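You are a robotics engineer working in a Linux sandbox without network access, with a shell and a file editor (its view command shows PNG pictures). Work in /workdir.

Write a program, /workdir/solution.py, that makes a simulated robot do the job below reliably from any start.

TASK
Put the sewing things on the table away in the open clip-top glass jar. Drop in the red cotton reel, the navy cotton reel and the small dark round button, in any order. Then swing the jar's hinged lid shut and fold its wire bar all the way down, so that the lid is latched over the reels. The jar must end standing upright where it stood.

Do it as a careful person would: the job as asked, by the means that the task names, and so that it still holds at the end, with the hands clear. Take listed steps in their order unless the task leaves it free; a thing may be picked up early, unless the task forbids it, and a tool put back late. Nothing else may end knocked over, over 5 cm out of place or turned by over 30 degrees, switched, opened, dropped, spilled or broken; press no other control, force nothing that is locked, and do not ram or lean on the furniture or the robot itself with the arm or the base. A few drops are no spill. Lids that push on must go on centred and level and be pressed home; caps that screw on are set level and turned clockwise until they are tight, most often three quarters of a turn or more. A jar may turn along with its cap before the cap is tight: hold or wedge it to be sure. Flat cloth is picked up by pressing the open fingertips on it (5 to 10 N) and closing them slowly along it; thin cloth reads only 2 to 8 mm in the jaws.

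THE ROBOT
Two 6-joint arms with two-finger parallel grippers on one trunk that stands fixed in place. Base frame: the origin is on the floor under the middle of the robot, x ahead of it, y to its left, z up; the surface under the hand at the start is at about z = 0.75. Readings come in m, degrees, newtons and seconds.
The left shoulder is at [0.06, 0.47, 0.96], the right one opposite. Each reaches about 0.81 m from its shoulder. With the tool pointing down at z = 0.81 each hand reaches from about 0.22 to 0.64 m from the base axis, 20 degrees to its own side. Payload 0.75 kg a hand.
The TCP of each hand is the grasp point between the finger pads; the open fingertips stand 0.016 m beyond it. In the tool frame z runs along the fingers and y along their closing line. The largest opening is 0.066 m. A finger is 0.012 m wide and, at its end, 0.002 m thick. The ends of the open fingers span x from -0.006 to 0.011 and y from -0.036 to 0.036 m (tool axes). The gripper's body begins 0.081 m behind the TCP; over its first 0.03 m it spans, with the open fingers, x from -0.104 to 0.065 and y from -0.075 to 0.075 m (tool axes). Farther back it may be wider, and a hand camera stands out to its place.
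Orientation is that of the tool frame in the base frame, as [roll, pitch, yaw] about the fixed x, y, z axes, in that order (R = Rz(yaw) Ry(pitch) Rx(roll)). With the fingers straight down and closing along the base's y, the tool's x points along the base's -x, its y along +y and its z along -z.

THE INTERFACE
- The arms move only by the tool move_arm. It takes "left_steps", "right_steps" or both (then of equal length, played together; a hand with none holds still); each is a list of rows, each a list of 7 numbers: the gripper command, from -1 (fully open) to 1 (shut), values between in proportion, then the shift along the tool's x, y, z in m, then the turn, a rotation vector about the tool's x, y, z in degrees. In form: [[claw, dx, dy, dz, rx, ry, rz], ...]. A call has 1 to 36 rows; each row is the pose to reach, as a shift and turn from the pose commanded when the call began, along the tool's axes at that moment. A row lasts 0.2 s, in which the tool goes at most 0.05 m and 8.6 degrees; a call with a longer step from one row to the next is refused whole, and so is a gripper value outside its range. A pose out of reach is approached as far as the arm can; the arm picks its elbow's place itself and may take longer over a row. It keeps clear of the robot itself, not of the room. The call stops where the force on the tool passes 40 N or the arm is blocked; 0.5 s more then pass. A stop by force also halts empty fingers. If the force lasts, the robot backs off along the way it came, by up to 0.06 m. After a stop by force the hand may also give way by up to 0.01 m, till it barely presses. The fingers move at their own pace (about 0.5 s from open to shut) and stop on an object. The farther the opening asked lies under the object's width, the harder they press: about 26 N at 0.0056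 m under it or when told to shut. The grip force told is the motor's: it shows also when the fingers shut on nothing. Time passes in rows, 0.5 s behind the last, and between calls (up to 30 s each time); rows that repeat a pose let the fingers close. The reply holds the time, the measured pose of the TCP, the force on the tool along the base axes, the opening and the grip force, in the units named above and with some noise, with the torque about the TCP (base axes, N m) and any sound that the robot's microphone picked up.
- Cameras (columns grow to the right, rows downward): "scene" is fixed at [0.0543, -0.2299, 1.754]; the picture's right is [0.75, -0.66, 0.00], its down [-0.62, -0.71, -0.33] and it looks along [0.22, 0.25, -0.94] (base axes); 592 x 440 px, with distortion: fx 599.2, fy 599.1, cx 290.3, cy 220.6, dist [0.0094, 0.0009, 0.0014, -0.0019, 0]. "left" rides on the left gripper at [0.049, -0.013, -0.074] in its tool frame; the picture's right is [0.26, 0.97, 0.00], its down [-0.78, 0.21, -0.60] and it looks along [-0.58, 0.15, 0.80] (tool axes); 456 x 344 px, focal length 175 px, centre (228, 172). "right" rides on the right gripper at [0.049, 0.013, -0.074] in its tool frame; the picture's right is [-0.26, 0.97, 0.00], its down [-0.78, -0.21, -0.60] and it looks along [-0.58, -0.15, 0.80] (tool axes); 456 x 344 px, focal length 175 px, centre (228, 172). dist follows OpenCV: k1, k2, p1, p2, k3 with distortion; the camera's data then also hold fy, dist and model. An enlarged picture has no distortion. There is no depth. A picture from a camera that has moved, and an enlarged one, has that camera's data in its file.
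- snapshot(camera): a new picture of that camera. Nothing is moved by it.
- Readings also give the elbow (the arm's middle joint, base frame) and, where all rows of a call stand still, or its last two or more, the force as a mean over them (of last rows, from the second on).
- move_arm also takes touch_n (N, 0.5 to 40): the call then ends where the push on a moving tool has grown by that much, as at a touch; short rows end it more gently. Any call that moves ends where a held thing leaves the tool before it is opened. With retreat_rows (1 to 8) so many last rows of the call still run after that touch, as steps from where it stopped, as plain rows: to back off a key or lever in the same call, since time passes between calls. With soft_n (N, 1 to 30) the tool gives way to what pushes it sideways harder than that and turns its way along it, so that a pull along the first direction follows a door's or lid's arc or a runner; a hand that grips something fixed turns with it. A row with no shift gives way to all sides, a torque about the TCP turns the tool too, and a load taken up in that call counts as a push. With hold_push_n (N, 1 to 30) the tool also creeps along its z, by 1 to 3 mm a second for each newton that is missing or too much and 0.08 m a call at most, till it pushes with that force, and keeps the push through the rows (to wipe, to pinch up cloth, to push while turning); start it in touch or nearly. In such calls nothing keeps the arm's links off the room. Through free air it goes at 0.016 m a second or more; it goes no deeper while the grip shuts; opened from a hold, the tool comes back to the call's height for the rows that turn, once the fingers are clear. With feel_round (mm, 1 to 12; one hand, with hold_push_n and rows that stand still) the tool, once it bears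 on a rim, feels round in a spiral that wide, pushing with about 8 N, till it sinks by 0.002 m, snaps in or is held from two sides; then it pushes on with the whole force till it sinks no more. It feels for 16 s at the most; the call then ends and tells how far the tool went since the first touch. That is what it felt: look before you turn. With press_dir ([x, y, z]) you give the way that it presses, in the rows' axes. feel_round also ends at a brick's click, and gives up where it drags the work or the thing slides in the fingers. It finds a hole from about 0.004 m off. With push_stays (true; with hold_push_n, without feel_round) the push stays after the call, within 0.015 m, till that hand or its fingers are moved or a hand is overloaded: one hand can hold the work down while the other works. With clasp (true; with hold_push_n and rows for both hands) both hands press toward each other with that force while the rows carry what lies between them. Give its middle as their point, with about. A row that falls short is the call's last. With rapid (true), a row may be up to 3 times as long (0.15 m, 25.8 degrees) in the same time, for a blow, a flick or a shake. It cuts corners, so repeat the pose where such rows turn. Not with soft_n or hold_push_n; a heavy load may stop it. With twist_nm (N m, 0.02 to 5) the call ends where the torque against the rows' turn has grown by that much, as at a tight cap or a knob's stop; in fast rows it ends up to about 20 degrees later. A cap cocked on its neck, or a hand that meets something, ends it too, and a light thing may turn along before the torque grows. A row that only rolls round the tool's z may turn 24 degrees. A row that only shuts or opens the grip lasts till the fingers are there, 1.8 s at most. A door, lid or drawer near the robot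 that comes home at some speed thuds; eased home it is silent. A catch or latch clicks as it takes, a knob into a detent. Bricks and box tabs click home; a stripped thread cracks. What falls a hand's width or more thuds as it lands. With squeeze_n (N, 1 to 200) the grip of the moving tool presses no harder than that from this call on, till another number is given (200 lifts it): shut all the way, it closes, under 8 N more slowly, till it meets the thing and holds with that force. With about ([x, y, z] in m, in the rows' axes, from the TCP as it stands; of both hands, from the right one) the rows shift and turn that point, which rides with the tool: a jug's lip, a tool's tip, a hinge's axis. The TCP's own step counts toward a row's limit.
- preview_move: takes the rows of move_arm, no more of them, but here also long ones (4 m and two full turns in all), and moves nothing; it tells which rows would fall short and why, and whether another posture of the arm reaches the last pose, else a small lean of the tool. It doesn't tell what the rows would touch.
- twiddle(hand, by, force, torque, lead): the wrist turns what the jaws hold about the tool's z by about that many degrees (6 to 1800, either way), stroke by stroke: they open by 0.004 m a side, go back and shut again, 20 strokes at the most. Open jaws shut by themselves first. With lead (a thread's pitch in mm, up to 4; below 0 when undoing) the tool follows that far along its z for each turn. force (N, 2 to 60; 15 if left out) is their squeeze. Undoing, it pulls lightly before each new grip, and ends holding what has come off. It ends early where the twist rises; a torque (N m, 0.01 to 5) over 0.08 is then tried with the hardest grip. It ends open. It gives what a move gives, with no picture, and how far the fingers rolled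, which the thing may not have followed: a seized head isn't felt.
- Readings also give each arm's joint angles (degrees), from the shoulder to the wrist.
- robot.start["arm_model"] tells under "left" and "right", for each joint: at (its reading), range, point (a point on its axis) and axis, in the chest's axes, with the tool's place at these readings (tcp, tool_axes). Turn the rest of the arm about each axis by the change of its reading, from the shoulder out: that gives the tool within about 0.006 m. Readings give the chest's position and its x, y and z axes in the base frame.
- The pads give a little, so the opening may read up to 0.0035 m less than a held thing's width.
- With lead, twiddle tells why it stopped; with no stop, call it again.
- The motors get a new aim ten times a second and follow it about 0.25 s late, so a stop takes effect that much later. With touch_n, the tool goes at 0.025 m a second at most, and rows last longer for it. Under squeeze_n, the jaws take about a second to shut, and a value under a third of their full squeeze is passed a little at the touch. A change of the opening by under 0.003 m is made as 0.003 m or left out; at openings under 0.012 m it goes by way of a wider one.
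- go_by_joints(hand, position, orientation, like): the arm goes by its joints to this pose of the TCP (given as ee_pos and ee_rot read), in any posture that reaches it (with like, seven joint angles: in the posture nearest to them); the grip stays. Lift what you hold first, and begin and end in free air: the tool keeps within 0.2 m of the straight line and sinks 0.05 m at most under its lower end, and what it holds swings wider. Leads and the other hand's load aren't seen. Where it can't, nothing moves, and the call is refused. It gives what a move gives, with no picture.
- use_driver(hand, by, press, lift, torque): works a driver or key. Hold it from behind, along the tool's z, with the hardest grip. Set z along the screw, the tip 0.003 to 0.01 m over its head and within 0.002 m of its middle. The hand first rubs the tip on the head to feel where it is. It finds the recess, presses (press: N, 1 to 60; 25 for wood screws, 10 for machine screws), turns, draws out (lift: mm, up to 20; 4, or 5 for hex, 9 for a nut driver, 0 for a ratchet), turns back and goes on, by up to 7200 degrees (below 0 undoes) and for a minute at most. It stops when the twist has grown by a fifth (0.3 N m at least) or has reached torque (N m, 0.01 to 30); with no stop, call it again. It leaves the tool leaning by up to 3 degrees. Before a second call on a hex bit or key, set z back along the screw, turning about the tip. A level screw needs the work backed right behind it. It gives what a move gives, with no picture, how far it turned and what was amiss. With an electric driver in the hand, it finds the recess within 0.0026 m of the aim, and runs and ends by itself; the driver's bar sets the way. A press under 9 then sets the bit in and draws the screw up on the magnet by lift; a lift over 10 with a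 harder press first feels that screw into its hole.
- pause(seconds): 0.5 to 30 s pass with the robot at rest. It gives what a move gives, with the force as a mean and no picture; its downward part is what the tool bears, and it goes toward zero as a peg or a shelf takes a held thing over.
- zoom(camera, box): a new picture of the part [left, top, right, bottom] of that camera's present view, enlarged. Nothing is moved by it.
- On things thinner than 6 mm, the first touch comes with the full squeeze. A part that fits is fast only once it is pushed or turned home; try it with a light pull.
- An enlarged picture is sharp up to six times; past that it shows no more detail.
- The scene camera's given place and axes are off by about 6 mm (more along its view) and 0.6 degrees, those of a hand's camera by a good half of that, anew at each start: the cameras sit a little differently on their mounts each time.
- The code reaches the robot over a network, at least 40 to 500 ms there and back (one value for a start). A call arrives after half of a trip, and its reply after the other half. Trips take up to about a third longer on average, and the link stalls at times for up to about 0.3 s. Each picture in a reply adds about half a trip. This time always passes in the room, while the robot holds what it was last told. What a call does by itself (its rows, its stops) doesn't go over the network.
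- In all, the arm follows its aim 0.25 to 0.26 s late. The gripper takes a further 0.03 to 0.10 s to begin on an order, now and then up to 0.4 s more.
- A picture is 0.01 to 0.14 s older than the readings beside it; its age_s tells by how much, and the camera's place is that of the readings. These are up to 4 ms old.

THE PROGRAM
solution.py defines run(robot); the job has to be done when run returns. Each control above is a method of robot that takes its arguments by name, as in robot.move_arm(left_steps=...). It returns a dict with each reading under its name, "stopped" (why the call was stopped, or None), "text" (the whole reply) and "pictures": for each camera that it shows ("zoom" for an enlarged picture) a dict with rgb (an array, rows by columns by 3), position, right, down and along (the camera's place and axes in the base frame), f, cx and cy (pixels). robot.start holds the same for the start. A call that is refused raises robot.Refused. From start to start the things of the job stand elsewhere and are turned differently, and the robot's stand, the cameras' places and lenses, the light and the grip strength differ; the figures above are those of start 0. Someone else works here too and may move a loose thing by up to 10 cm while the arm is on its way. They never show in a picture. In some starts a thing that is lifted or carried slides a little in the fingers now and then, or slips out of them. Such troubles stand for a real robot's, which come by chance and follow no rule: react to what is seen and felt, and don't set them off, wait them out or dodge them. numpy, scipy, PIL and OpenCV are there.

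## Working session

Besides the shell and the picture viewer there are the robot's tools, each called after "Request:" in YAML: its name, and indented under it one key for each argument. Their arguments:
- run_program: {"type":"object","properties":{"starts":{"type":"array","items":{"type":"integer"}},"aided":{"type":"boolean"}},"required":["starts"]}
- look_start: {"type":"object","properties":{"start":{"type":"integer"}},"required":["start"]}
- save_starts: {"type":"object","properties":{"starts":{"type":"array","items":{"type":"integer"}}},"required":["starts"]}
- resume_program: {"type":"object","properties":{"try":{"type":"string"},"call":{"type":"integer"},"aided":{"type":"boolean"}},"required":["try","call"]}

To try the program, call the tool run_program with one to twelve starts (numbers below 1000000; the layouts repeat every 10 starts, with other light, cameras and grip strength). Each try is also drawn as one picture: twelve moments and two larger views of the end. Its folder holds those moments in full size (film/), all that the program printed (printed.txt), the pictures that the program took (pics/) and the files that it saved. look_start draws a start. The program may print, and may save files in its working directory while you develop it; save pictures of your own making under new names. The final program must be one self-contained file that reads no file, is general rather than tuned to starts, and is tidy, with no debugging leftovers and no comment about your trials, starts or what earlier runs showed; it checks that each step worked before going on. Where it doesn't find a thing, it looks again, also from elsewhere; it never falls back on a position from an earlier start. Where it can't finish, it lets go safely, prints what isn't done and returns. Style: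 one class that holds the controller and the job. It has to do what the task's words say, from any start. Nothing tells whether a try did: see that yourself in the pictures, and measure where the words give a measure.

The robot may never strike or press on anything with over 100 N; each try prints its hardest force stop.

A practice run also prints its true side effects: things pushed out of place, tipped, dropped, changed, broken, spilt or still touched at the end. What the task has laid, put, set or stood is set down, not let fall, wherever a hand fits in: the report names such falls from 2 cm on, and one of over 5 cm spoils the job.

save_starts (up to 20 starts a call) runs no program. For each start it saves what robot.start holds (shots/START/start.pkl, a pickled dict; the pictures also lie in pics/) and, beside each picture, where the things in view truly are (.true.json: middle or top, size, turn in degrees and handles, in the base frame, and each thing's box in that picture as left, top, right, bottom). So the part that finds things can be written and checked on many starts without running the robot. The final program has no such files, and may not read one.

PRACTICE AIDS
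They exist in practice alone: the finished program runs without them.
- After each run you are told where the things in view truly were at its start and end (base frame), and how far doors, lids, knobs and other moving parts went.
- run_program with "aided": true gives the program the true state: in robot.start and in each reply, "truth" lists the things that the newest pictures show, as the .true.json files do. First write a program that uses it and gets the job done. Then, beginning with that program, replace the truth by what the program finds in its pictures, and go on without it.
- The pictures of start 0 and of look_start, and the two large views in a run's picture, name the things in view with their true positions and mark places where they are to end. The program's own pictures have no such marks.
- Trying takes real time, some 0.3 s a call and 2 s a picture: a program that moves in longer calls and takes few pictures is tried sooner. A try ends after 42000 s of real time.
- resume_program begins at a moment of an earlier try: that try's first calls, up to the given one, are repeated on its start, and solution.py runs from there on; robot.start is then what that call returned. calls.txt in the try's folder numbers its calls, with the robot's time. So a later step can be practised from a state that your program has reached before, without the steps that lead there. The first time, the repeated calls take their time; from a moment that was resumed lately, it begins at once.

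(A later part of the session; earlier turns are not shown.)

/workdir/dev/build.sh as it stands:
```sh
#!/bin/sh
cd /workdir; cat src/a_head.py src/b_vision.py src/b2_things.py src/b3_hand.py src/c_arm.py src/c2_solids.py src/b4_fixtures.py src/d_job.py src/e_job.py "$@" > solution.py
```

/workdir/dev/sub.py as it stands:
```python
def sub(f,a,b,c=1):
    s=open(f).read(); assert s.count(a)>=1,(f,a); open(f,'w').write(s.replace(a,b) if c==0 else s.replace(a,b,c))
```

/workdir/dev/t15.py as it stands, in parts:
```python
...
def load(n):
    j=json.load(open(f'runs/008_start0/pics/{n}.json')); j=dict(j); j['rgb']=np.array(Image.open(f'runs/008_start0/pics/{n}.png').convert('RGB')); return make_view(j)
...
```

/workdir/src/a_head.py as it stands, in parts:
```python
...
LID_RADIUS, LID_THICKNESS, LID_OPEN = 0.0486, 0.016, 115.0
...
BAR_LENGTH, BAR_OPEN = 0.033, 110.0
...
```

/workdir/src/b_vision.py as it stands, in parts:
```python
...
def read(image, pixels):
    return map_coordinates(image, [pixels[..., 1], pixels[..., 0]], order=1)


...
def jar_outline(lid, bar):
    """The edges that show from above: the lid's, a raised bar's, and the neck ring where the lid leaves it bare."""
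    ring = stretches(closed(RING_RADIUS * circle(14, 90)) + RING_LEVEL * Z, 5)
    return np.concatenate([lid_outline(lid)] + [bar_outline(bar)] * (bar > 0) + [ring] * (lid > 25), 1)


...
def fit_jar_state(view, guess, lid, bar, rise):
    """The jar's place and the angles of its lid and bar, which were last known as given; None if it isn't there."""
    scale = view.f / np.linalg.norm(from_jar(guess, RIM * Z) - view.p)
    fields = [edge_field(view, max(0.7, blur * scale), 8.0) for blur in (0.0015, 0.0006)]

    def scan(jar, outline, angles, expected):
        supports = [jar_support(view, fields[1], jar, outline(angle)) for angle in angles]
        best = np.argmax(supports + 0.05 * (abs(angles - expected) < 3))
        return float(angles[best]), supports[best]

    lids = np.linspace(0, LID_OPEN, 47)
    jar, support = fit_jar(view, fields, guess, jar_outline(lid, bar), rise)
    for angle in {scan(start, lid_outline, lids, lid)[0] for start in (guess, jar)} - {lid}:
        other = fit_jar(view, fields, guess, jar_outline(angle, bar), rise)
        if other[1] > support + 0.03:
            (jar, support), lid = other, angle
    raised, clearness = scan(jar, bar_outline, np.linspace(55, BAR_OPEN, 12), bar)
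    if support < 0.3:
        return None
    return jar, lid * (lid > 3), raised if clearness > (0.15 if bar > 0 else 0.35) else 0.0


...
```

```bash
cd /workdir && cat src/d_job.py
```

```text
# ---------------------------------------------------------------- the controller and the job

SPARE_REACH = 0.024                 # nearer to full stretch, the joints' friction reads as a large force
TRAVEL_ROOM = 0.025                 # kept round the hand on its way
WORK_ROOM = 0.003                   # the least that is kept round it where it creeps
APPROACH = 0.08                     # length of the straight way in to a grasp or a drop
QUARTERS = ([0, 0, 298, 224], [294, 0, 592, 224], [0, 216, 298, 440], [294, 216, 592, 440])


class Job:
    """Drives both arms: finds the things, drops them into the jar, shuts the lid and folds the bar."""

    def __init__(self, robot):
        self.robot = robot
        self.state = robot.start
        self.gap = dict.fromkeys(HANDS, WIDEST)                 # the opening last asked for
        self.load = dict.fromkeys(HANDS)                        # the thing held, placed in the tool's frame
        self.lead = {hand: np.zeros(6) for hand in HANDS}       # where each joint's command lies within its friction
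        self.errors = {hand: np.zeros(9) for hand in HANDS}     # of the six joint readings, and of the arm's place
        self.doubt = {hand: np.diag(ERROR_AT_FIRST ** 2) for hand in HANDS}
        self.mount = {hand: np.zeros(3) for hand in HANDS}      # from a hand camera's given place to its true one
        self.finger_shots = {hand: [] for hand in HANDS}
        self.scene = make_view(robot.start["pictures"]["scene"])
        self.scene_shift = np.zeros(3)
        self.cloth = self.pattern = self.jar = self.jar_view = None
        self.lid, self.bar, self.clicked = LID_OPEN, BAR_OPEN, False
        self.fixtures, self.things = [], []
        self.misses = []                                        # places where a grasp came to nothing
        self.fallen = None                                      # the thing that last left a hand in the air
        self.outside = ["reel", "reel", "button"]

    # ------------------------------------------------------------ moving

    def call(self, control, **arguments):
        reply = getattr(self.robot, control)(**arguments)
        if "left_ee_pos" in reply:
            self.state = reply
        self.clicked |= "click" in str(reply.get("heard"))
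        return reply

    def reading(self, hand):
        return np.array(self.state[f"{hand}_ee_pos"]), Rotation.from_euler("xyz", self.state[f"{hand}_ee_rot"], degrees=True).as_matrix()

    def pose_at(self, hand, joints, errors=None):
        """The true poses of the TCP at these joint readings."""
        errors = self.errors[hand] if errors is None else errors
        p, R = tool_pose(hand, joints + errors[:6])
        return p + errors[6:], R

    def pose(self, hand, errors=None):
        return self.pose_at(hand, posture(hand, *self.reading(hand))[0], errors)

    def arm(self, hand, p, R):
        """For true poses of the TCP: the joint readings, elbows, wrists, and the reach left to spare."""
        joints, elbow, wrist, spare = posture(hand, p - self.errors[hand][6:], R)
        return joints - self.errors[hand][:6], elbow, wrist, spare

    def move(self, hand, way, step=0.035):
        """Go through these true poses. The joints stick, so each is led by its friction in the way it has to turn."""
        poses = spaced([self.pose(hand), *way], step, 7.0)
        for first in range(0, len(poses), 16):
            joints = self.arm(hand, *map(np.array, zip(self.pose(hand), *poses[first:first + 16])))[0]
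            leads = [self.lead[hand]]
            for change in np.diff(joints, axis=0):
                leads.append(leads[-1] + np.minimum(abs(change) / 0.15, 1) * (np.sign(change) * FRICTION - leads[-1]))
            aims = list(zip(*tool_pose(hand, joints + SAG + leads)))
            p0, R0 = aims[0]
            rows = [[claw_for(self.gap[hand]), *(R0.T @ (p - p0)).tolist(), *Rotation.from_matrix(R0.T @ R).as_rotvec(degrees=True).tolist()]
                    for p, R in spaced(aims, 0.048, 8.4)]
            stopped = self.call("move_arm", **{f"{hand}_steps": rows})["stopped"]
            if stopped:
                self.lead[hand] = np.zeros(6)
                raise RuntimeError(f"the {hand} arm was stopped: {stopped}")
            short = joints[-1] - self.arm(hand, *self.pose(hand))[0]
            self.lead[hand] = np.clip(leads[-1] + short * (abs(leads[-1]) < 0.95 * FRICTION), -FRICTION, FRICTION)

    def creep(self, hand, goal, step=0.02):
        """Go straight to a pose in short calls, each of which makes good what the one before fell short."""
        for pose in spaced([self.pose(hand), goal], step, 6.0):
            self.move(hand, [pose], step=0.008)

    def settle(self, hand, goal, within):
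        for _ in range(3):
            if np.linalg.norm(self.pose(hand)[0] - goal[0]) > within:
                self.move(hand, [goal], step=0.008)

    def press(self, hand, way, most):
        """Go on along a direction in small steps, till the hand is held up by what it touches."""
        start, R = self.pose(hand)
        behind = 0.0
        for _ in range(int(most / 0.002)):
            gone = (self.pose(hand)[0] - start) @ way
            self.move(hand, [(start + (gone + 0.002) * way, R)])
            behind = max(behind + gone + 0.002 - (self.pose(hand)[0] - start) @ way, 0)
            if behind > 0.003:
                return

    def grip(self, hand, gap):
        """Ask for this opening, and return the one reached."""
        if gap != self.gap[hand]:
            self.gap[hand] = gap
            self.call("move_arm", **{f"{hand}_steps": [[claw_for(gap), 0, 0, 0, 0, 0, 0]]})
        return self.state[f"{hand}_finger_gap"]

    def travel(self, hand, goal):
        """Go to a pose by a way that is clear of everything known, with the other hand out of the way."""
        self.park(OTHER[hand])
        self.follow_route(hand, goal)

    def follow_route(self, hand, goal):
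        legs = next(filter(None, (self.route(hand, self.pose(hand), goal, share * TRAVEL_ROOM) for share in (1, 0.7, 0.4))), None)
        if legs is None:
            raise RuntimeError(f"no clear way for the {hand} hand")
        for leg in legs:
            self.move(hand, leg)
        self.settle(hand, goal, 0.006)

    def park(self, hand):
        """The hand goes to its side, out of the scene camera's view."""
        if np.linalg.norm(self.pose(hand)[0] - rest_pose(hand)[0]) > 0.05:
            self.back_out(hand)
            self.follow_route(hand, rest_pose(hand))

    def back_out(self, hand):
        """If the hand is close to something, leave it along the line with the most room."""
        p, R = self.pose(hand)
        solids = [*self.solids(), TABLE_TOP]
        if self.room(hand, p, R, solids) < 0.015:
            ways = unit(lattice([0, 1], [0, 1], [0, 1])[1:] @ [Z, unit((p - self.jar[:3]) * [1, 1, 0]), -R[:, 2]])
            lines = p + ways[:, None] * np.linspace(0.005, 0.06, 12)[:, None]
            Rs = np.broadcast_to(R, (*lines.shape, 3))
            merit = np.minimum(self.room(hand, lines, Rs, solids), 0.02).sum(1) + self.reaches(hand, lines, Rs).mean(1)
            self.creep(hand, (lines[merit.argmax(), -1], R))

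    # ------------------------------------------------------------ planning

    def solids(self, without=None, **angles):
        """What a hand must keep clear of; lid and bar may be given other angles, or None to leave them out."""
        jar = [] if self.jar is None else jar_solids(self.jar, **{"lid": self.lid, "bar": self.bar, **angles})
        return [PLINTH, *self.fixtures, *jar, *(thing_solid(thing) for thing in self.things if thing is not without)]

    def reaches(self, hand, p, R):
        joints, _, _, spare = self.arm(hand, p, R)
        return (spare > SPARE_REACH) & (joints > JOINT_LOW).all(-1) & (joints < JOINT_HIGH).all(-1)

    def room(self, hand, p, R, solids, gap=None, load=None):
        """At each pose, the least distance from the solids to the gripper, its load and the forearm."""
        load = load or self.load[hand]
        if gap is None:
            gap = 2 * load.radius if load else self.gap[hand]
        _, elbow, wrist, _ = self.arm(hand, p, R)
        forearm = wrist[..., None, :] + np.linspace(0, 1, 8)[:, None] * (elbow - wrist)[..., None, :]
        rooms = [distance([*solids, TABLE_TOP], placed(BODY_POINTS, p, R)).min(-1),
                 distance(solids, placed(finger_points(gap), p, R)).min(-1), distance(solids, forearm).min(-1) - 0.04]
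        if load:
            rooms.append(distance(solids, p + R @ load.place) - np.hypot(load.radius, load.height / 2))
        return np.min(rooms, 0)

    def route(self, hand, start, goal, margin):
        """The shortest clear way by at most two poses between, as legs along which the joints turn evenly."""
        solids = [*self.solids(), TABLE_TOP]
        ends = [(p, float(self.room(hand, p, R, solids))) for p, R in (start, goal)]

        def leg(a, b, fine):
            return self.pose_at(hand, np.linspace(a, b, max(2, int(np.ceil(abs(b - a).max() / fine)) + 1)))

        def clear(a, b):
            p, R = leg(a, b, 3.0)
            needed = np.min([np.minimum(margin, room - 0.003 + 0.2 * np.linalg.norm(p - end, axis=1)) for end, room in ends], 0)
            return (self.room(hand, p, R, solids) > needed).all()

        def length(a, b):
            return np.linalg.norm((b - a) * [1.5, 1.5, 1.2, 0.5, 0.6, 0.3], axis=-1)

        def near(p, R):
            own = self.arm(hand, p, R)[0]
            away = unit((p - shoulder(hand)) * [1, 1, 0])
            back, up, inward, lean = lattice([0, 0.05], [0, 0.04, 0.08, 0.13, 0.19, 0.26], [0, 0.07], [0, 15, 30]).T
            ps = p - np.outer(back, R[:, 2]) + np.outer(up, Z) - np.outer(inward, away)
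            Rs = turn(np.cross(away, Z), lean) @ R
            good = self.reaches(hand, ps, Rs) & (self.room(hand, ps, Rs, solids) > margin) & (ps[:, 2] < 1.2)
            return np.array([own] + [q for q in self.arm(hand, ps[good], Rs[good])[0] if length(own, q) > 1])

        first, last = near(*start), near(*goal)
        total = (length(first[0], first) + 15 * (np.arange(len(first)) > 0))[:, None] + length(first[:, None], last) \
            + length(last, last[0]) + 15 * (np.arange(len(last)) > 0)
        leaves = cache(lambda i: i == 0 or clear(first[0], first[i]))
        arrives = cache(lambda j: j == 0 or clear(last[j], last[0]))
        for i, j in zip(*np.unravel_index(np.argsort(total, axis=None), total.shape)):
            if leaves(i) and arrives(j) and clear(first[i], last[j]):
                stops = [first[0], *first[i:i + bool(i)], *last[j:j + bool(j)], last[0]]
                return [list(zip(*leg(a, b, 4.0)))[1:] for a, b in zip(stops, stops[1:])]
        return None

    def outlook(self, p, R):
        """The share of the hand camera's view that falls on the cloth's known pattern."""
        rays = unit(lattice([-1.6, -1.0, -0.5], [-1.0, -0.5, 0, 0.5, 1.0], [0.7])) @ np.swapaxes(R, -1, -2)
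        eye = placed(EYE[None], p, R)
        ground = eye + rays * (eye[..., 2:] - TABLE) / np.maximum(-rays[..., 2:], 1e-3)
        return (read(self.pattern, project(self.cloth, ground)) * (rays[..., 2] < -0.4)).mean(-1)

    def choose(self, hand, p, R, cost, slack):
        """The best of many ways, each a row of places p at one orientation R, as a plan; None if none will do.

        slack tells for some of the ways how much more room they have than they need.
        """
        joints, _, _, spare = self.arm(hand, p, R[:, None])
        cost = (cost + 2.0 * np.maximum(0.6 - self.outlook(p[:, 0], R), 0) + abs(joints[:, 0, 5]) / 400
                + np.maximum(0.05 - spare.min(1), 0) / 0.04 + np.maximum(30 - joints[..., 4].min(1), 0) / 30)
        cost[~self.reaches(hand, p, R[:, None]).all(1)] = np.inf
        order = np.argsort(cost)[:np.isfinite(cost).sum()]
        best = None
        for batch in np.array_split(order, len(order) // 40 + 1):
            if len(batch) == 0 or (best and cost[batch[0]] > best.cost):
                break
            spare = slack(p[batch], R[batch, None])
            total = np.where(spare > 0, cost[batch] + 6.0 * np.exp(-abs(spare) / 0.004), np.inf)
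            if total.min() < (best.cost if best else np.inf):
                i = batch[total.argmin()]
                best = SimpleNamespace(hand=hand, places=p[i], R=R[i], cost=total.min())
        return best

    def plan_grasp(self, hand, thing):
        """The way in to a thing, from above down to its grasp. An upright reel may also be taken high up and askew."""
        upright = thing.kind == "reel" and thing.axis[2] > 0.5
        styles = np.array([[0, 0], [0, 0.010], [15, 0.006], [-15, 0.006], [28, 0.011], [-28, 0.011]][:6 if upright else 1])
        yaw, lean, steep, style = lattice(np.arange(0, 360, 7.5), np.arange(-56, 57, 8), [0, 1], range(len(styles))).T
        roll, rise = styles[style.astype(int)].T
        R = pointing(yaw, lean, yaw) @ turn(X, roll)
        backs = APPROACH * np.array([1, 0.65, 0.35, 0.15, 0])
        p = (grasp_place(thing, R) + np.outer(rise, Z))[:, None] + backs[:, None] * unit(np.outer(steep, Z) - R[..., 2])[:, None]
        askew = abs(R[..., 1] @ thing.axis)
        cost = (lean / (18 if thing.kind == "button" else 28)) ** 2 + (askew / 0.14) ** 2 + rise / 0.005 + 0.3 * steep
        solids = self.solids(without=thing)
        return self.choose(hand, p, R, np.where(askew < 0.5, cost, np.inf), lambda p, R: (
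            self.room(hand, p, R, solids, opening_for(thing)) - WORK_ROOM - 0.17 * backs).min(1))

    def plan_drop(self, hand, load):
        """The way from above the jar into its mouth, as deep as the hand fits."""
        away = heading(self.jar[:3] - shoulder(hand))
        yaw, lean, aside, level = lattice(np.arange(0, 360, 15), np.arange(0, 51, 10), [-40, 0, 40], np.arange(-0.035, 0.03, 0.008)).T
        R = pointing(yaw, lean, away + aside)
        centre = from_jar(self.jar, RIM * Z) + np.outer(level, Z) + 0.012 * R[..., 2] * [1, 1, 0]
        backs = APPROACH * np.array([1, 0.65, 0.35, 0.15, 0])
        p = (centre - R @ load.place)[:, None] + backs[:, None] * unit(Z - R[..., 2])[:, None]
        cost = np.where((lean == 0) & (aside != 0), np.inf, (lean / 35) ** 2 + (level + 0.035) / 0.02 + 4 * np.maximum(level, 0) / 0.02)
        solids = self.solids()
        return self.choose(hand, p, R, cost, lambda p, R: (
            self.room(hand, p, R, solids, 2 * load.radius + 0.008, load) - 2 * WORK_ROOM - 0.14 * backs).min(1))

    def plan_set_down(self, hand, load):
        """The way down to a free place on the cloth within the other hand's reach, with the load level as it was."""
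        x, y, yaw = lattice(np.arange(0.23, 0.56, 0.03), np.arange(-0.30, 0.31, 0.03), np.arange(-180, 180, 15)).T
        places, R = np.c_[x, y, np.full(len(x), load.level)], turn(Z, yaw) @ load.taken_with
        backs = APPROACH * np.array([1, 0.5, 0])
        p = (places - R @ load.place)[:, None] + backs[:, None] * Z
        solids = self.solids()
        far = np.linalg.norm(places - shoulder(OTHER[hand]), axis=1)
        cost = (np.maximum(far - 0.56, 0) + np.maximum(0.11 - distance(solids, places), 0)) / 0.01 \
            + np.linalg.norm(places - self.pose(hand)[0], axis=1) / 0.1 + 2 * (sight_room(solids, self.cloth.p, places) < 0.03)
        return self.choose(hand, p, R, cost, lambda p, R: (self.room(hand, p, R, solids, WIDEST) - 0.015 - 0.1 * backs).min(1))

    def plan_push(self, hand, tips, stages, lean_cost):
        """The way that takes the shut fingertips through these places of the jar's frame.

        stages holds for each place the solids to keep clear of, and the room needed.
        """
        yaw, lean, toward = lattice(np.arange(0, 360, 15), np.arange(0, 65, 8), np.arange(0, 360, 15)).T
        R = pointing(yaw + self.jar[3], lean, toward + self.jar[3])
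        p = from_jar(self.jar, tips) - (R @ TIP)[:, None]
        cost = np.where((lean == 0) & (toward != 0), np.inf, lean_cost(np.radians(yaw), lean, np.radians(toward)))
        return self.choose(hand, p, R, cost, lambda p, R: np.min(
            [self.room(hand, p[:, k], R[:, 0], solids, 0.0) - needed for k, (solids, needed) in enumerate(stages)], 0))

    def plan_lid(self, hand, radius):
        """The way down behind the lid, so far from its hinge, and round with it till it is shut."""
        behind = on_lid([radius, 0, LID_THICKNESS + 0.115 - radius], self.lid)
        arc = [on_lid([np.interp(a, [0, 40], [0.060, radius]), 0, LID_THICKNESS + 0.003], a)
               for a in np.linspace(self.lid, 0, 2 + int(self.lid / 12))]
        stages = [(self.solids(), 0.018), (self.solids(), 0.006)] + [(self.solids(lid=None), 0.006)] * len(arc)
        return self.plan_push(hand, [behind + 0.045 * Z, behind, *arc], stages, lambda yaw, lean, toward: (
            (lean / 40) ** 2 + lean * (1 - np.cos(toward)) / 40 + 0.5 * abs(np.sin(2 * yaw)) + (radius - 0.075) / 0.005))

    def plan_bar(self, hand):
        """The way down onto the bar's end, and round with it till it lies on the jar.

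        The broad ends of the fingers lie across the wire and lean inward, so the push goes through the jar's foot.
        """
        arc = [on_bar([BAR_LENGTH + np.interp(a, [0, 40], [0.004, 0]), 0, np.interp(a, [0, 40], [0.007, 0.001])], a)
               for a in np.linspace(self.bar, 0, 2 + int(self.bar / 10))]
        off = unit(arc[0] - arc[1] + 0.002 * X)
        stages = [(self.solids(), 0.018), (self.solids(), 0.002)] + [(self.solids(bar=None), -0.003)] * len(arc)
        return self.plan_push(hand, [arc[0] + 0.04 * off + 0.02 * (X + Z), arc[0] + 0.015 * off, *arc], stages, lambda yaw, lean, toward: (
            (lean / 50) ** 2 + np.maximum(32 + lean * np.cos(toward), 0) / 20 + 3 * np.sin(yaw) ** 2))

    def plan_look(self, places, weights):
        """The hand and pose whose camera sees the most of these weighted places, and which of them it sees."""
        p = lattice(np.arange(0.24, 0.62, 0.07), np.arange(-0.40, 0.41, 0.08), [TABLE + 0.15, TABLE + 0.24])
        solids = self.solids()
        clear = np.array([sight_room(solids, at + 0.07 * Z, places) > 0.008 for at in p])
        best = 0, None, None, None
        for hand, R in product(HANDS, pointing(np.arange(0, 360, 45))):
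            Rs = np.broadcast_to(R, (len(p), 3, 3))
            good = self.reaches(hand, p, Rs) & (self.room(hand, p, Rs, solids, WIDEST) > TRAVEL_ROOM)
            x, y, z = np.moveaxis((places - p[:, None]) @ R - EYE, -1, 0)
            sees = clear & good[:, None] & (-z < x) & (x < -0.45 * z + 0.02) & (abs(y) < 0.7 * z) & (np.hypot(np.hypot(x, y), z) < 0.38)
            i = (sees @ weights).argmax()
            best = max(best, (sees[i] @ weights, hand, (p[i], R), sees[i]), key=lambda option: option[0])
        return best[1:]
```

```bash
cd /workdir && cat src/e_job.py; cat dev/trace.py
```

```text
    # ------------------------------------------------------------ looking

    def zoom(self, box):
        view = make_view(self.call("zoom", camera="scene", box=box)["pictures"]["zoom"])
        return changed(view, p=view.p + self.scene_shift)

    def zoom_on(self, place, half):
        """An enlarged scene picture of what lies within so far of a place."""
        size = self.scene.rgb.shape[1::-1]
        reach = np.array([4 / 3, 1]) * half * self.scene.f / np.linalg.norm(place - self.scene.p)
        middle = np.clip(project(self.scene, place - self.scene_shift), reach, size - reach)
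        return self.zoom([int(v) for v in (*(middle - reach), *(middle + reach))])

    def hand_view(self, hand, picture):
        """A hand camera's picture as a view in the tool's frame; the open fingers in it tell how the camera sits."""
        p, R = self.reading(hand)
        shot = make_view(picture)
        shot = changed(shot, p=R.T @ (shot.p - p), R=R.T @ shot.R)
        gap = self.state[f"{hand}_finger_gap"]
        if gap > WIDEST - 0.001 and len(self.finger_shots[hand]) < 5:
            self.finger_shots[hand].append(shot)
            error, fit = mount_error(self.finger_shots[hand])
            if fit > 0.4:
                self.mount[hand] = error
        return without_fingers(changed(shot, p=shot.p + self.mount[hand]), gap)

    def look(self, hand):
        """A view from the hand's camera; where it shows enough cloth, the hand's true pose is learnt from it."""
        shot = self.hand_view(hand, self.call("snapshot", camera=hand)["pictures"][hand])
        p, R = self.pose(hand)
        view = changed(shot, p=p + R @ shot.p, R=R @ shot.R)
        located = locate(self.cloth, view)
        if located is None or np.linalg.norm(located.p - view.p) > 0.05 or angle_between(located.R, view.R) > 14:
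            return view
        R = located.R @ shot.R.T
        self.learn(hand, located.p - R @ shot.p, R)
        return located

    def learn(self, hand, p, R):
        """Weigh a true pose of the hand against what was known of its arm's errors."""
        known = self.errors[hand]
        trust = np.linalg.cholesky(np.linalg.inv(self.doubt[hand] + np.diag(ERROR_DRIFT ** 2))).T

        def miss(errors):
            at, axes = self.pose(hand, errors)
            return np.r_[(at - p) / 0.0004, Rotation.from_matrix(R.T @ axes).as_rotvec() / 0.004, trust @ (errors - known)]

        fit = least_squares(miss, known, x_scale=ERROR_DRIFT)
        self.errors[hand], self.doubt[hand] = fit.x, np.linalg.inv(fit.jac.T @ fit.jac)

    def map_table(self):
        """Draw the table as the scene camera sees it."""
        self.cloth = levelled([self.zoom(box) for box in QUARTERS])
        colourful = np.linalg.norm(lab(self.cloth.rgb)[..., 1:] - 128, axis=2) > 22
        self.pattern = np.minimum(1.5 * cv2.blur(colourful.astype(np.float32), (41, 41)), 1)

    def jar_guesses(self):
        """Where the jar may be: where it was, then by the map, then by the hands' cameras."""
        if self.jar is not None:
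            yield self.jar
        yield find_jar(self.cloth, self.lid, self.bar)
        for hand in HANDS:
            self.travel(hand, (np.array([0.33, 0.2 * SIDE[hand], 1.08]), pointing(-70 * SIDE[hand])))
            guess = find_jar(levelled([self.look(hand)]), self.lid, self.bar)
            self.park(hand)
            yield guess

    def measure_jar(self, rise=0.0):
        """Measure the jar's place and the angles of its lid and bar in an enlarged scene picture."""
        for guess in self.jar_guesses():
            if guess is not None:
                view = self.zoom_on(from_jar(guess, RIM * Z), 0.115)
                found = fit_jar_state(view, guess, self.lid, self.bar, rise)
                if found:
                    self.jar, self.lid, self.bar = found
                    self.jar_view = view
                    return
        raise RuntimeError("the jar isn't found")

    def sightings(self, top):
        """The things that a levelled view shows lying free on the table, the likeliest first."""
        screens = [PLINTH, *self.fixtures, cylinder(*from_jar(self.jar, [TABLE * Z, (TABLE + 0.05) * Z]), JAR_RADIUS)]
        found = [thing for thing in find_things(top) if sight_room(screens, top.p, thing.place) > 0.002]
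        return sorted((thing for thing in found if self.misses_at(thing) < 4), key=lambda thing: 0.1 * self.misses_at(thing) - thing.score)

    def misses_at(self, thing):
        return sum(np.linalg.norm(place - thing.place) < 0.008 for place in self.misses)

    def note(self, sightings):
        """Add these to the things known, as far as there are such things still to be found."""
        for thing in sightings:
            if (sum(other.kind == thing.kind for other in self.things) < self.outside.count(thing.kind)
                    and all(np.linalg.norm(other.place - thing.place) > 0.02 for other in self.things)):
                self.things.append(thing)

    def survey(self):
        """Correct the scene camera's height by the jar's known size, and find what else stands on the table."""
        for hand in HANDS:
            self.move(hand, [rest_pose(hand)])
            self.hand_view(hand, self.call("snapshot", camera=hand)["pictures"][hand])
        self.map_table()
        self.measure_jar(rise=0.02)
        ray = from_jar(self.jar, RIM * Z) - self.scene.p
        self.scene_shift = -ray * self.jar[2] / ray[2]
        self.jar[:3] += self.scene_shift
        self.cloth = None
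        self.map_table()
        views = [self.cloth]
        for hand in HANDS:
            for pose in overview_poses(hand):
                self.travel(hand, pose)
                views.append(self.look(hand))
        self.fixtures = find_mill(views) + find_dish(views) + find_green_things(views)

    def review(self):
        """With the hands out of the way, see how everything stands, and whether what fell is in the jar."""
        for hand in HANDS:
            self.park(hand)
        before = self.jar_view
        self.map_table()
        self.measure_jar()
        seen = self.sightings(self.cloth)
        if self.fallen:
            kind, place = self.fallen.kind, self.fallen.place
            over_mouth = np.linalg.norm(place[:2] - self.jar[:2]) < MOUTH_RADIUS
            off_table = sum(thing.kind == kind for thing in seen) < self.outside.count(kind)
            if sum([over_mouth, off_table, floor_changed(self.jar, before, self.jar_view)]) >= 2:
                self.outside.remove(kind)
            self.fallen = None
        self.things = []
        self.note(seen)

    def search(self):
        """Look round with the hands' cameras, first where the scene camera can't see, till another thing shows."""
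        places = lattice(np.arange(0.20, 0.72, 0.02), np.arange(-0.44, 0.45, 0.02), [TABLE + 0.01])
        places = places[distance(self.solids(), places) > 0.008]
        weights = np.where(sight_room(self.solids(), self.cloth.p, places) < 0.015, 20.0, 1.0)
        weights *= np.exp(-np.linalg.norm(places[:, :2] - self.jar[:2], axis=1) / 0.15)
        known = len(self.things)
        for _ in range(10):
            hand, pose, sees = self.plan_look(places, weights)
            if hand is None or len(self.things) > known:
                return
            self.grip(hand, WIDEST)
            self.travel(hand, pose)
            self.note(self.sightings(levelled([self.look(hand)], slant=1.8)))
            weights[sees] *= 0.1

    # ------------------------------------------------------------ the job

    def fetch(self):
        """Take hold of the thing that is easiest to put away."""
        plan = self.best_grasp()
        if plan is None and len(self.things) < len(self.outside):
            self.search()
            plan = self.best_grasp()
        if plan is None:
            raise RuntimeError("nothing that is still outside is found within reach")
        try:
            self.pick(plan)
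        except RuntimeError:
            self.misses.append(plan.thing.place)
            raise

    def best_grasp(self):
        plans = []
        for thing, hand in product(self.things, HANDS):
            plan = self.plan_grasp(hand, thing)
            if plan:
                load = changed(thing, place=plan.R.T @ (thing.place - plan.places[-1]))
                drop = self.plan_drop(hand, load)
                plans.append(changed(plan, thing=thing, cost=plan.cost + (drop.cost if drop else 30) + 5 * self.misses_at(thing)))
        return min(plans, key=lambda plan: plan.cost, default=None)

    def pick(self, plan):
        """Go down to a thing, looking at it again on the way; grip it and lift it."""
        hand, thing, R = plan.hand, plan.thing, plan.R
        places, first_seen = plan.places, thing.place
        self.grip(hand, WIDEST if self.room(hand, places[0], R, self.solids(), WIDEST) > TRAVEL_ROOM else opening_for(thing))
        self.travel(hand, (places[0], R))
        for here, there in ((0, 1), (1, 3), (3, 4)):
            seen = spot(self.look(hand), thing)
            if seen and np.linalg.norm(seen.place - first_seen) < 0.012:
                thing.place, places = seen.place, plan.places + seen.place - first_seen
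            elif not self.misses_at(thing):
                raise RuntimeError(f"the {thing.kind} isn't where it was seen")
            self.grip(hand, opening_for(thing))
            self.settle(hand, (places[here], R), 0.003)
            self.creep(hand, (places[there] + 0.004 * (thing.kind == "button") * Z, R))
        if thing.kind == "button":
            self.press(hand, -Z, 0.014)
        gap = self.grip(hand, 0.0)
        if abs(gap - 2 * thing.radius) > 0.009:
            self.grip(hand, opening_for(thing))
            raise RuntimeError(f"the fingers missed the {thing.kind}")
        p, R = self.pose(hand)
        self.things = [other for other in self.things if other is not thing]
        self.load[hand] = changed(thing, place=R.T @ (thing.place - p), level=thing.place[2], taken_with=R)
        self.creep(hand, (p + 0.01 * Z, R))
        self.creep(hand, (places[0], R), step=0.035)

    def let_go(self, hand):
        """Note that the load has left the hand, here."""
        p, R = self.pose(hand)
        self.fallen, self.load[hand] = changed(self.load[hand], place=p + R @ self.load[hand].place), None

    def check_load(self, hand):
        if self.state[f"{hand}_finger_gap"] < 0.003:
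            raise RuntimeError(f"the {self.load[hand].kind} has slipped out of the fingers")

    def deliver(self, hand):
        """Carry the load into the jar's mouth and let it go; if this hand can't get there, leave it to the other."""
        self.check_load(hand)
        plan = self.plan_drop(hand, self.load[hand])
        if plan is None:
            return self.set_down(hand)
        self.travel(hand, (plan.places[0], plan.R))
        for k in (2, 4):
            self.check_jar(self.look(hand))
            self.creep(hand, (plan.places[k], plan.R))
        self.check_load(hand)
        self.let_go(hand)
        self.grip(hand, self.state[f"{hand}_finger_gap"] + 0.012)
        self.creep(hand, (plan.places[0], plan.R), step=0.03)

    def check_jar(self, view):
        pass

    def set_down(self, hand):
        load = self.load[hand]
        plan = self.plan_set_down(hand, load)
        if plan is None:
            raise RuntimeError(f"no free place for the {load.kind}")
        self.travel(hand, (plan.places[0], plan.R))
        for height in (0.03, 0.008):
            self.look(hand)
            self.creep(hand, (plan.places[-1] + height * Z, plan.R))
        self.press(hand, -Z, 0.024)
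        self.grip(hand, opening_for(load))
        self.load[hand] = None
        self.things.append(changed(load, place=plan.places[-1] + plan.R @ load.place))
        self.creep(hand, (plan.places[0], plan.R))

    def line_up(self, plans, part):
        """Bring the shut fingertips to the second place of the best plan, and return that plan."""
        plan = min(filter(None, plans), key=lambda plan: plan.cost, default=None)
        if plan is None:
            raise RuntimeError(f"no hand can get at the {part}")
        self.grip(plan.hand, 0.0)
        self.travel(plan.hand, (plan.places[0], plan.R))
        self.check_jar(self.look(plan.hand))
        self.settle(plan.hand, (plan.places[0], plan.R), 0.003)
        self.creep(plan.hand, (plan.places[1], plan.R))
        self.look(plan.hand)
        return plan

    def shut_lid(self):
        plan = self.line_up((self.plan_lid(hand, radius) for hand, radius in product(HANDS, (0.075, 0.088))), "lid")
        hand, R = plan.hand, plan.R
        for place in plan.places[2:-2]:
            self.creep(hand, (place, R))
        self.look(hand)
        for place in plan.places[-2:]:
            self.creep(hand, (place, R), step=0.008)
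        self.press(hand, -Z, 0.014)
        self.lid = 0.0

    def fold_bar(self):
        plan = self.line_up(map(self.plan_bar, HANDS), "wire bar")
        hand, R = plan.hand, plan.R
        self.settle(hand, (plan.places[1], R), 0.002)
        self.clicked = False
        inward = turn(Z, self.jar[3]) @ -X
        for place in [*plan.places[2:], *(plan.places[-1] + depth * inward for depth in np.arange(0.0015, 0.011, 0.0015))]:
            if not self.clicked:
                self.creep(hand, (place, R), step=0.008)
        self.bar = 0.0

    def left_to_do(self):
        return ([f"put the {kind} into the jar" for kind in self.outside] + ["shut the lid"] * (self.lid > 0)
                + ["fold the wire bar home"] * (self.bar > 0 or not self.clicked))

    def step(self):
        """Do the next thing that the state of the job calls for; False once there is none."""
        for hand in HANDS:
            if self.load[hand] and self.state[f"{hand}_finger_gap"] < 0.003:
                self.let_go(hand)
            if self.load[hand]:
                self.deliver(hand)
                return True
        if self.jar is None:
            self.survey()
        self.review()
        if self.outside:
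            self.fetch()
        elif self.lid > 0:
            self.shut_lid()
        elif self.left_to_do():
            self.fold_bar()
        else:
            return False
        return True

    def run(self):
        for hand in HANDS:
            self.hand_view(hand, self.state["pictures"][hand])
        setbacks = 0
        for _ in range(40):
            try:
                if setbacks > 10 or not self.step():
                    break
            except (RuntimeError, self.robot.Refused) as setback:
                print(f"Setback: {setback}.")
                setbacks += 1
        if self.left_to_do():
            self.stand_down()
            print("Not done: " + "; ".join(self.left_to_do()) + ".")

    def stand_down(self):
        """Put down what is held, and take the hands away."""
        for hand in HANDS:
            try:
                if self.load[hand]:
                    self.set_down(hand)
                self.park(hand)
            except (RuntimeError, self.robot.Refused) as setback:
                print(f"Setback: {setback}.")


def run(robot):
    Job(robot).run()


import time
np.set_printoptions(precision=4, suppress=True, linewidth=220)
LOG = open('log.txt', 'w')
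def log(*a): print(*a, file=LOG, flush=True)
def describe(R):
    z=R[:,2]; return f"[lean {np.degrees(np.arccos(np.clip(-z[2],-1,1))):.0f} to {heading(z):.0f} yaw {heading(-R[:,0]):.0f}]"
_fit_jar_state, _mount_error, _spot, _floor_changed, _fit_jar = fit_jar_state, mount_error, spot, floor_changed, fit_jar
JV = []
def fit_jar(view, fields, guess, *a):
    r = _fit_jar(view, fields, guess, *a); log('   fit_jar', r[0], 'd', ((r[0]-guess)*[1e3,1e3,1e3,1]).round(1), f'support {r[1]:.2f}'); return r
def fit_jar_state(view, guess, *a):
    r = _fit_jar_state(view, guess, *a); log('   JAR', r); JV.append((view, guess, a, r, dict(JOB.truth))); return r
def mount_error(*a):
    r = _mount_error(*a); log('   mount', (r[0]*1000).round(1), round(r[1],2)); return r
def spot(view, thing):
    r = _spot(view, thing); log('   spot', thing.kind, r and (r.place, ((r.place-thing.place)*1000).round(1), round(r.score, 2))); return r
def floor_changed(*a):
    r = _floor_changed(*a); log('   floor_changed', r); return r
class Traced(Job):
    def __init__(s, robot):
        super().__init__(robot); s.truth = {}; s.n = 0; s.notet(robot.start); s.last=''
    def notet(s, rep):
        for t in rep.get('truth') or []: s.truth[t['name']] = t
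    def tr(s):
        T = s.truth
        if 'empty preserving jar' not in T: return ''
        j = T['empty preserving jar']
        parts = [f"lid {T['empty preserving jar lid']['now']}", f"bar {T['empty preserving jar clip']['now']}", f"jar {j['centre']} {j['yaw']-90} tilt {j['tilt']}"]
        parts += [f"{n[:3]}{T[n]['centre']}/{T[n].get('tilt','')}" for n in ('red cotton reel','navy cotton reel','coat button','sponge','hand coffee mill') if n in T]
        new = ' '.join(p for p in parts if p not in s.last).replace(', ',','); s.last = parts; return new
    def call(s, control, **a):
        rep = super().call(control, **a); s.n += 1; s.notet(rep); s.rep = rep
        if control=='move_arm': s.raw.append((a,{k:v for k,v in rep.items() if k not in ('pictures','truth')}))
        return rep
    def extra(s):
        return ' '.join(f'{k.upper()}:{s.rep[k]}' for k in ('heard','stopped') if s.rep.get(k))
    def move(s, hand, way, *a, **k):
        try: return super().move(hand, way, *a, **k)
        finally:
            p, R = s.pose(hand)
            log(f"#{s.n} t{s.state['time_s']:.0f} mv {hand[0]}{len(way)}", way[-1][0], 'err', ((p-way[-1][0])*1000).round(1), round(angle_between(R, way[-1][1]), 1), 'F', round(np.linalg.norm(s.state[hand+'_ft_force'])), 'gap', s.state[hand+'_finger_gap'], s.tr(), s.extra())
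    def grip(s, hand, gap):
        n = s.n; r = super().grip(hand, gap)
        if n != s.n: log(f'#{s.n} grip', hand, round(gap,4), '->', r, s.state[hand+'_gripper_force'], s.tr(), s.extra())
        return r
    def look(s, hand):
        p, R = s.pose(hand); old = s.errors[hand]; v = super().look(hand); q, Q = s.pose(hand)
        log(f'#{s.n} LOOK', hand, 'FAILED' if old is s.errors[hand] else '', 'change', ((q-p)*1000).round(1), round(angle_between(R, Q), 1), 'errors', (s.errors[hand]*([1]*6+[1e3]*3)).round(1), s.tr())
        s.views.append((s.n, hand, v, s.pose(hand), s.jar, s.lid, s.bar, dict(s.truth))); return v
    views = []; raw = []; maps = []
    def sightings(s, top):
        r = super().sightings(top); log('SEEN', [(t.kind, t.place[:2], round(t.score, 2), *([round(heading(t.axis))] if t.axis[2]<.5 else [])) for t in r], len(s.fixtures), s.outside, s.tr())
        if top is s.cloth: s.maps.append((s.n, changed(top, rgb=cv2.imencode('.jpg', top.rgb, [1, 97])[1], seen=None), dict(s.truth), s.jar))
        return r
    def follow_route(s, hand, goal):
        log('TRAVEL', hand, goal[0], describe(goal[1])); return super().follow_route(hand, goal)
    def line_up(s, plans, part):
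        r = super().line_up(plans, part); log('PUSH', part, r.hand, round(r.cost,1), describe(turn(Z,-s.jar[3])@r.R)); return r
def _step(name):
    def f(s, *a, **k):
        log('=====', name, f'#{s.n}', *[x for x in a if isinstance(x, str)], *[f'{x.hand} {x.thing.kind} cost {x.cost:.1f}' for x in a if hasattr(x, 'thing')])
        try: return getattr(Job, name)(s, *a, **k)
        except RuntimeError as e:
            log('!!!!!', name, e); raise
    setattr(Traced, name, f)
for _n in ('survey', 'pick', 'deliver', 'set_down', 'shut_lid', 'fold_bar', 'search', 'review', 'stand_down'):
    if hasattr(Job, _n): _step(_n)
def run(robot):
    import pickle
    global JOB
    JOB = job = globals().get('Experiment', Traced)(robot)
    try: job.run()
    except Exception as e:
        import traceback; log('!!!!! CRASH', traceback.format_exc()); print('CRASH', repr(e), traceback.extract_tb(e.__traceback__)[-1][1:3])
    finally:
        job.last = ''; log('END', job.n, 'calls', job.tr())
        pickle.dump(dict(cloth=job.cloth, views=job.views, raw=job.raw, jv=JV, maps=job.maps), open('views.pkl', 'wb'))
```

```bash
cd /workdir && cat dev/t38.py; echo ------; cat dev/t40.py; echo -----; cat dev/load.py dev/sub.py; echo ----; cat dev/t22.py; ls runs | tail -40
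```

```text
exec(open('dev/load.py').read())
D=[]
for run in sorted(glob.glob('runs/01[3-9]*')+glob.glob('runs/02*')):
    try: d=pickle.load(open(f'{run}/views.pkl','rb'))
    except Exception: continue
    if not d['maps']: continue
    n,top,T0,jar0=d['maps'][0]; j0=T0['empty preserving jar']
    off=np.r_[jar0[:2]-j0['centre'][:2],0,(jar0[3]-j0['yaw']+90+180)%360-180]
    last=None
    for v,guess,a,r,T in d['jv'][1:]:
        j=T['empty preserving jar']; true=np.r_[j['centre'][:2],0,j['yaw']-90]+off
        key=(T['empty preserving jar lid']['now'],T['empty preserving jar clip']['now'])
        if key!=last: D.append((run,v,guess,true,*key))
        last=key
pickle.dump(D,open('tmp/states.pkl','wb')); print(len(D))
tiles=[]
for run,v,guess,true,lid,bar in D:
    if '016' in run and run[-1] in '045' and (lid<114 ):
        im=cv2.resize(v.rgb[22:422,96:496],(200,200),interpolation=cv2.INTER_AREA); cv2.putText(im,f"{run[-2:]} {lid} {bar}",(2,12),0,.45,(255,255,255)); tiles.append(im)
while len(tiles)%7: tiles.append(tiles[0]*0)
cv2.imwrite('tmp/m.png',np.vstack([np.hstack(tiles[i:i+7]) for i in range(0,len(tiles),7)])[...,::-1])
------
exec(open('dev/load.py').read())
D=pickle.load(open('tmp/states.pkl','rb')); rng=np.random.default_rng(0)
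_s=fit_jar
def fit_jar(*a):
    r=_s(*a); S.append(round(r[1],2)); return r
for run,v,guess,true,lid,bar in D:
    out=[]
    for l0,b0 in ((115. if lid>110 else 0.,110. if bar>50 else 0.),(0. if lid>110 else 115.,0. if bar>50 else 110.)):
        S=[]; r=fit_jar_state(v,true+rng.uniform(-1,1,4)*[.004,.004,0,3],l0,b0,0.)
        if r:
            scale = v.f / np.linalg.norm(from_jar(guess, RIM * Z) - v.p); f=edge_field(v,max(.7,.0006*scale),8.)
            c=max(jar_support(v,f,r[0],bar_outline(a)) for a in np.linspace(55,110,12))
        out.append(f'{((r[0]-true)*[1e3,1e3,0,1])[[0,1,3]].round(0)} {r[1]:.0f} {r[2]:.0f} c{c:.2f} {max(S)}' if r else f'None {S}')
    print(run[5:8],run[-2:],lid,bar,'|',' | '.join(out))
-----
import pickle,time,glob,json
exec(''.join(open(f'/workdir/src/{f}.py').read() for f in ('a_head','b_vision','b2_things','b3_hand','c_arm','c2_solids','b4_fixtures','d_job','e_job')))
np.set_printoptions(precision=3, suppress=True, linewidth=200)
def sub(f,a,b,c=1):
    s=open(f).read(); assert s.count(a)>=1,(f,a); open(f,'w').write(s.replace(a,b) if c==0 else s.replace(a,b,c))
----
exec(open('/workdir/dev/load.py').read()); exec(open('/workdir/dev/rand.py').read())
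import sys
def describe(R):
    z=R[:,2]; return f"[lean {np.degrees(np.arccos(np.clip(-z[2],-1,1))):.0f} to {heading(z):.0f} yaw {heading(-R[:,0]):.0f}]"
def best(ps): return min(filter(None,ps),key=lambda p:p.cost,default=None)
rng=np.random.default_rng(int(sys.argv[1])); res=[]
for n in range(int(sys.argv[2])):
    j=random_job(rng); t0=time.time()
    th=make_thing('reel',[0,0,TABLE+.017],1); R=pointing(0.); load=changed(th,place=R.T@(th.place-grasp_place(th,R)))
    d=best(j.plan_drop(h,load) for h in HANDS)
    l=best(j.plan_lid(h,r) for h in HANDS for r in (.075,.088)); j.lid=0.
    b=best(j.plan_bar(h) for h in HANDS)
    res.append([x.cost if x else np.inf for x in (d,l,b)])
    if max(res[-1][0]-3,*res[-1][1:])>float(sys.argv[3]): print(n,'jar',j.jar,'mill',j.mill[:2],np.array(res[-1]).round(1),*[x and describe(turn(Z,-j.jar[3])@x.R) for x in (l,b)],round(time.time()-t0),flush=True)
print('infeasible',np.isinf(res).mean(0),'median',np.median(res,0))
007_start6
007_start7
007_start8
007_start9
008_start0
009_start0
010_start0
010_start1
010_start2
010_start9
011_start2
011_start6
012_start6
013_start2
013_start3
013_start6
014_start20
014_start21
014_start24
014_start25
014_start27
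014_start28
014_start29
015_start33
015_start37
016_start30
016_start31
016_start32
016_start34
016_start35
017_start34
018_start34
019_start41
019_start42
019_start43
019_start44
019_start46
019_start47
019_start48
019_start49
```

```bash
cd /workdir
python - <<'E'
exec(open('dev/sub.py').read())
sub('src/b_vision.py','''    lids = np.linspace(0, LID_OPEN, 47)
    jar, support = fit_jar(view, fields, guess, jar_outline(lid, bar), rise)
    for angle in {scan(start, lid_outline, lids, lid)[0] for start in (guess, jar)} - {lid}:
        other = fit_jar(view, fields, guess, jar_outline(angle, bar), rise)
        if other[1] > support + 0.03:
            (jar, support), lid = other, angle
    raised, clearness = scan(jar, bar_outline, np.linspace(55, BAR_OPEN, 12), bar)
    if support < 0.3:
        return None
    return jar, lid * (lid > 3), raised if clearness > (0.15 if bar > 0 else 0.35) else 0.0
''','''    @cache
    def fit(angle):
        return fit_jar(view, fields, guess, jar_outline(angle, bar), rise)

    angles = {lid, 0.0, LID_OPEN}
    angles |= {scan(start, lid_outline, np.linspace(0, LID_OPEN, 47), lid)[0] for start in [guess] + [fit(a)[0] for a in angles]}
    lid = max(angles, key=lambda angle: fit(angle)[1] + 0.03 * (angle == lid))
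    jar, support = fit(lid)
    raised, clearness = scan(jar, bar_outline, np.linspace(55, BAR_OPEN, 12), bar)
    if support < 0.3:
        return None
    return jar, lid * (lid > 3), raised if clearness > (0.2 if bar > 0 else 0.35) else 0.0
''')
E
cat > dev/t41.py <<'E'
exec(open('dev/load.py').read())
D=pickle.load(open('tmp/states.pkl','rb')); rng=np.random.default_rng(0)
_s=fit_jar
def fit_jar(*a):
    r=_s(*a); S.append(round(r[1],2)); return r
n=0;t0=time.time(); good=[]
for run,v,guess,true,lid,bar in D:
    for l0,b0 in ((115. if lid>110 else 0.,110. if bar>50 else 0.),(0. if lid>110 else 115.,0. if bar>50 else 110.)):
        S=[]; r=fit_jar_state(v,true+rng.uniform(-1,1,4)*[.004,.004,0,3],l0,b0,0.); n+=1
        bad=r is None or abs(r[1]-lid)>4 or (bar>60)!=(r[2]>0) or np.hypot(*(r[0]-true)[:2])>.003
        if bad: print(run[5:8],run[-2:],lid,bar,'exp',l0,b0,'|',f'{((r[0]-true)*[1e3,1e3,0,1])[[0,1,3]].round(0)} {r[1]:.0f} {r[2]:.0f} {S}' if r else f'None {S}')
        else: good.append(max(S))
print(n,(time.time()-t0)/n,np.percentile(good,[0,5,25,50]))
E
python dev/t41.py
```

```text
013 t3 -0.0 109.9 exp 115.0 0.0 | [1. 0. 2.] 0 0 [np.float64(0.52), np.float64(0.26), np.float64(0.47)]
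014 21 -0.0 109.9 exp 115.0 0.0 | [ 1. -1.  1.] 0 0 [np.float64(0.55), np.float64(0.28)]
016 30 7.3 109.2 exp 115.0 0.0 | [ 3.  1. -1.] 0 80 [np.float64(0.5), np.float64(0.3), np.float64(0.31), np.float64(0.54)]
016 31 115.0 53.7 exp 115.0 110.0 | [ 1.  1. -0.] 115 65 [np.float64(0.29), np.float64(0.4)]
016 31 115.0 53.7 exp 0.0 0.0 | [ 1.  1. -0.] 115 60 [np.float64(0.29), np.float64(0.5)]
016 32 93.6 110.0 exp 0.0 110.0 | [ 0. -0. -0.] 115 110 [np.float64(0.36), np.float64(0.42)]
016 32 40.3 109.9 exp 0.0 110.0 | [-2. -3.  0.] 35 110 [np.float64(0.27), np.float64(0.28), np.float64(0.28), np.float64(0.37), np.float64(0.34)]
016 32 40.3 109.9 exp 115.0 0.0 | [-2. -3. -1.] 35 0 [np.float64(0.33), np.float64(0.2), np.float64(0.33), np.float64(0.37), np.float64(0.31)]
016 32 8.4 109.9 exp 0.0 110.0 | [-0. -1.  0.] 0 110 [np.float64(0.61), np.float64(0.35)]
016 32 8.4 109.9 exp 115.0 0.0 | [-0. -1.  0.] 0 110 [np.float64(0.61), np.float64(0.3)]
016 34 69.2 110.0 exp 115.0 0.0 | None [np.float64(0.18), np.float64(0.22), np.float64(0.24), np.float64(0.26)]
016 34 -0.0 6.8 exp 115.0 110.0 | [ 2. -1.  0.] 5 0 [np.float64(0.52), np.float64(0.22), np.float64(0.52)]
016 35 -0.0 59.8 exp 0.0 110.0 | [ 0. -1. -2.] 0 75 [np.float64(0.52), np.float64(0.24)]
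016 35 -0.0 59.8 exp 115.0 0.0 | [ 0. -1.  0.] 0 65 [np.float64(0.58), np.float64(0.21)]
144 0.2309043804804484 [0.33  0.395 0.48  0.54 ]
```

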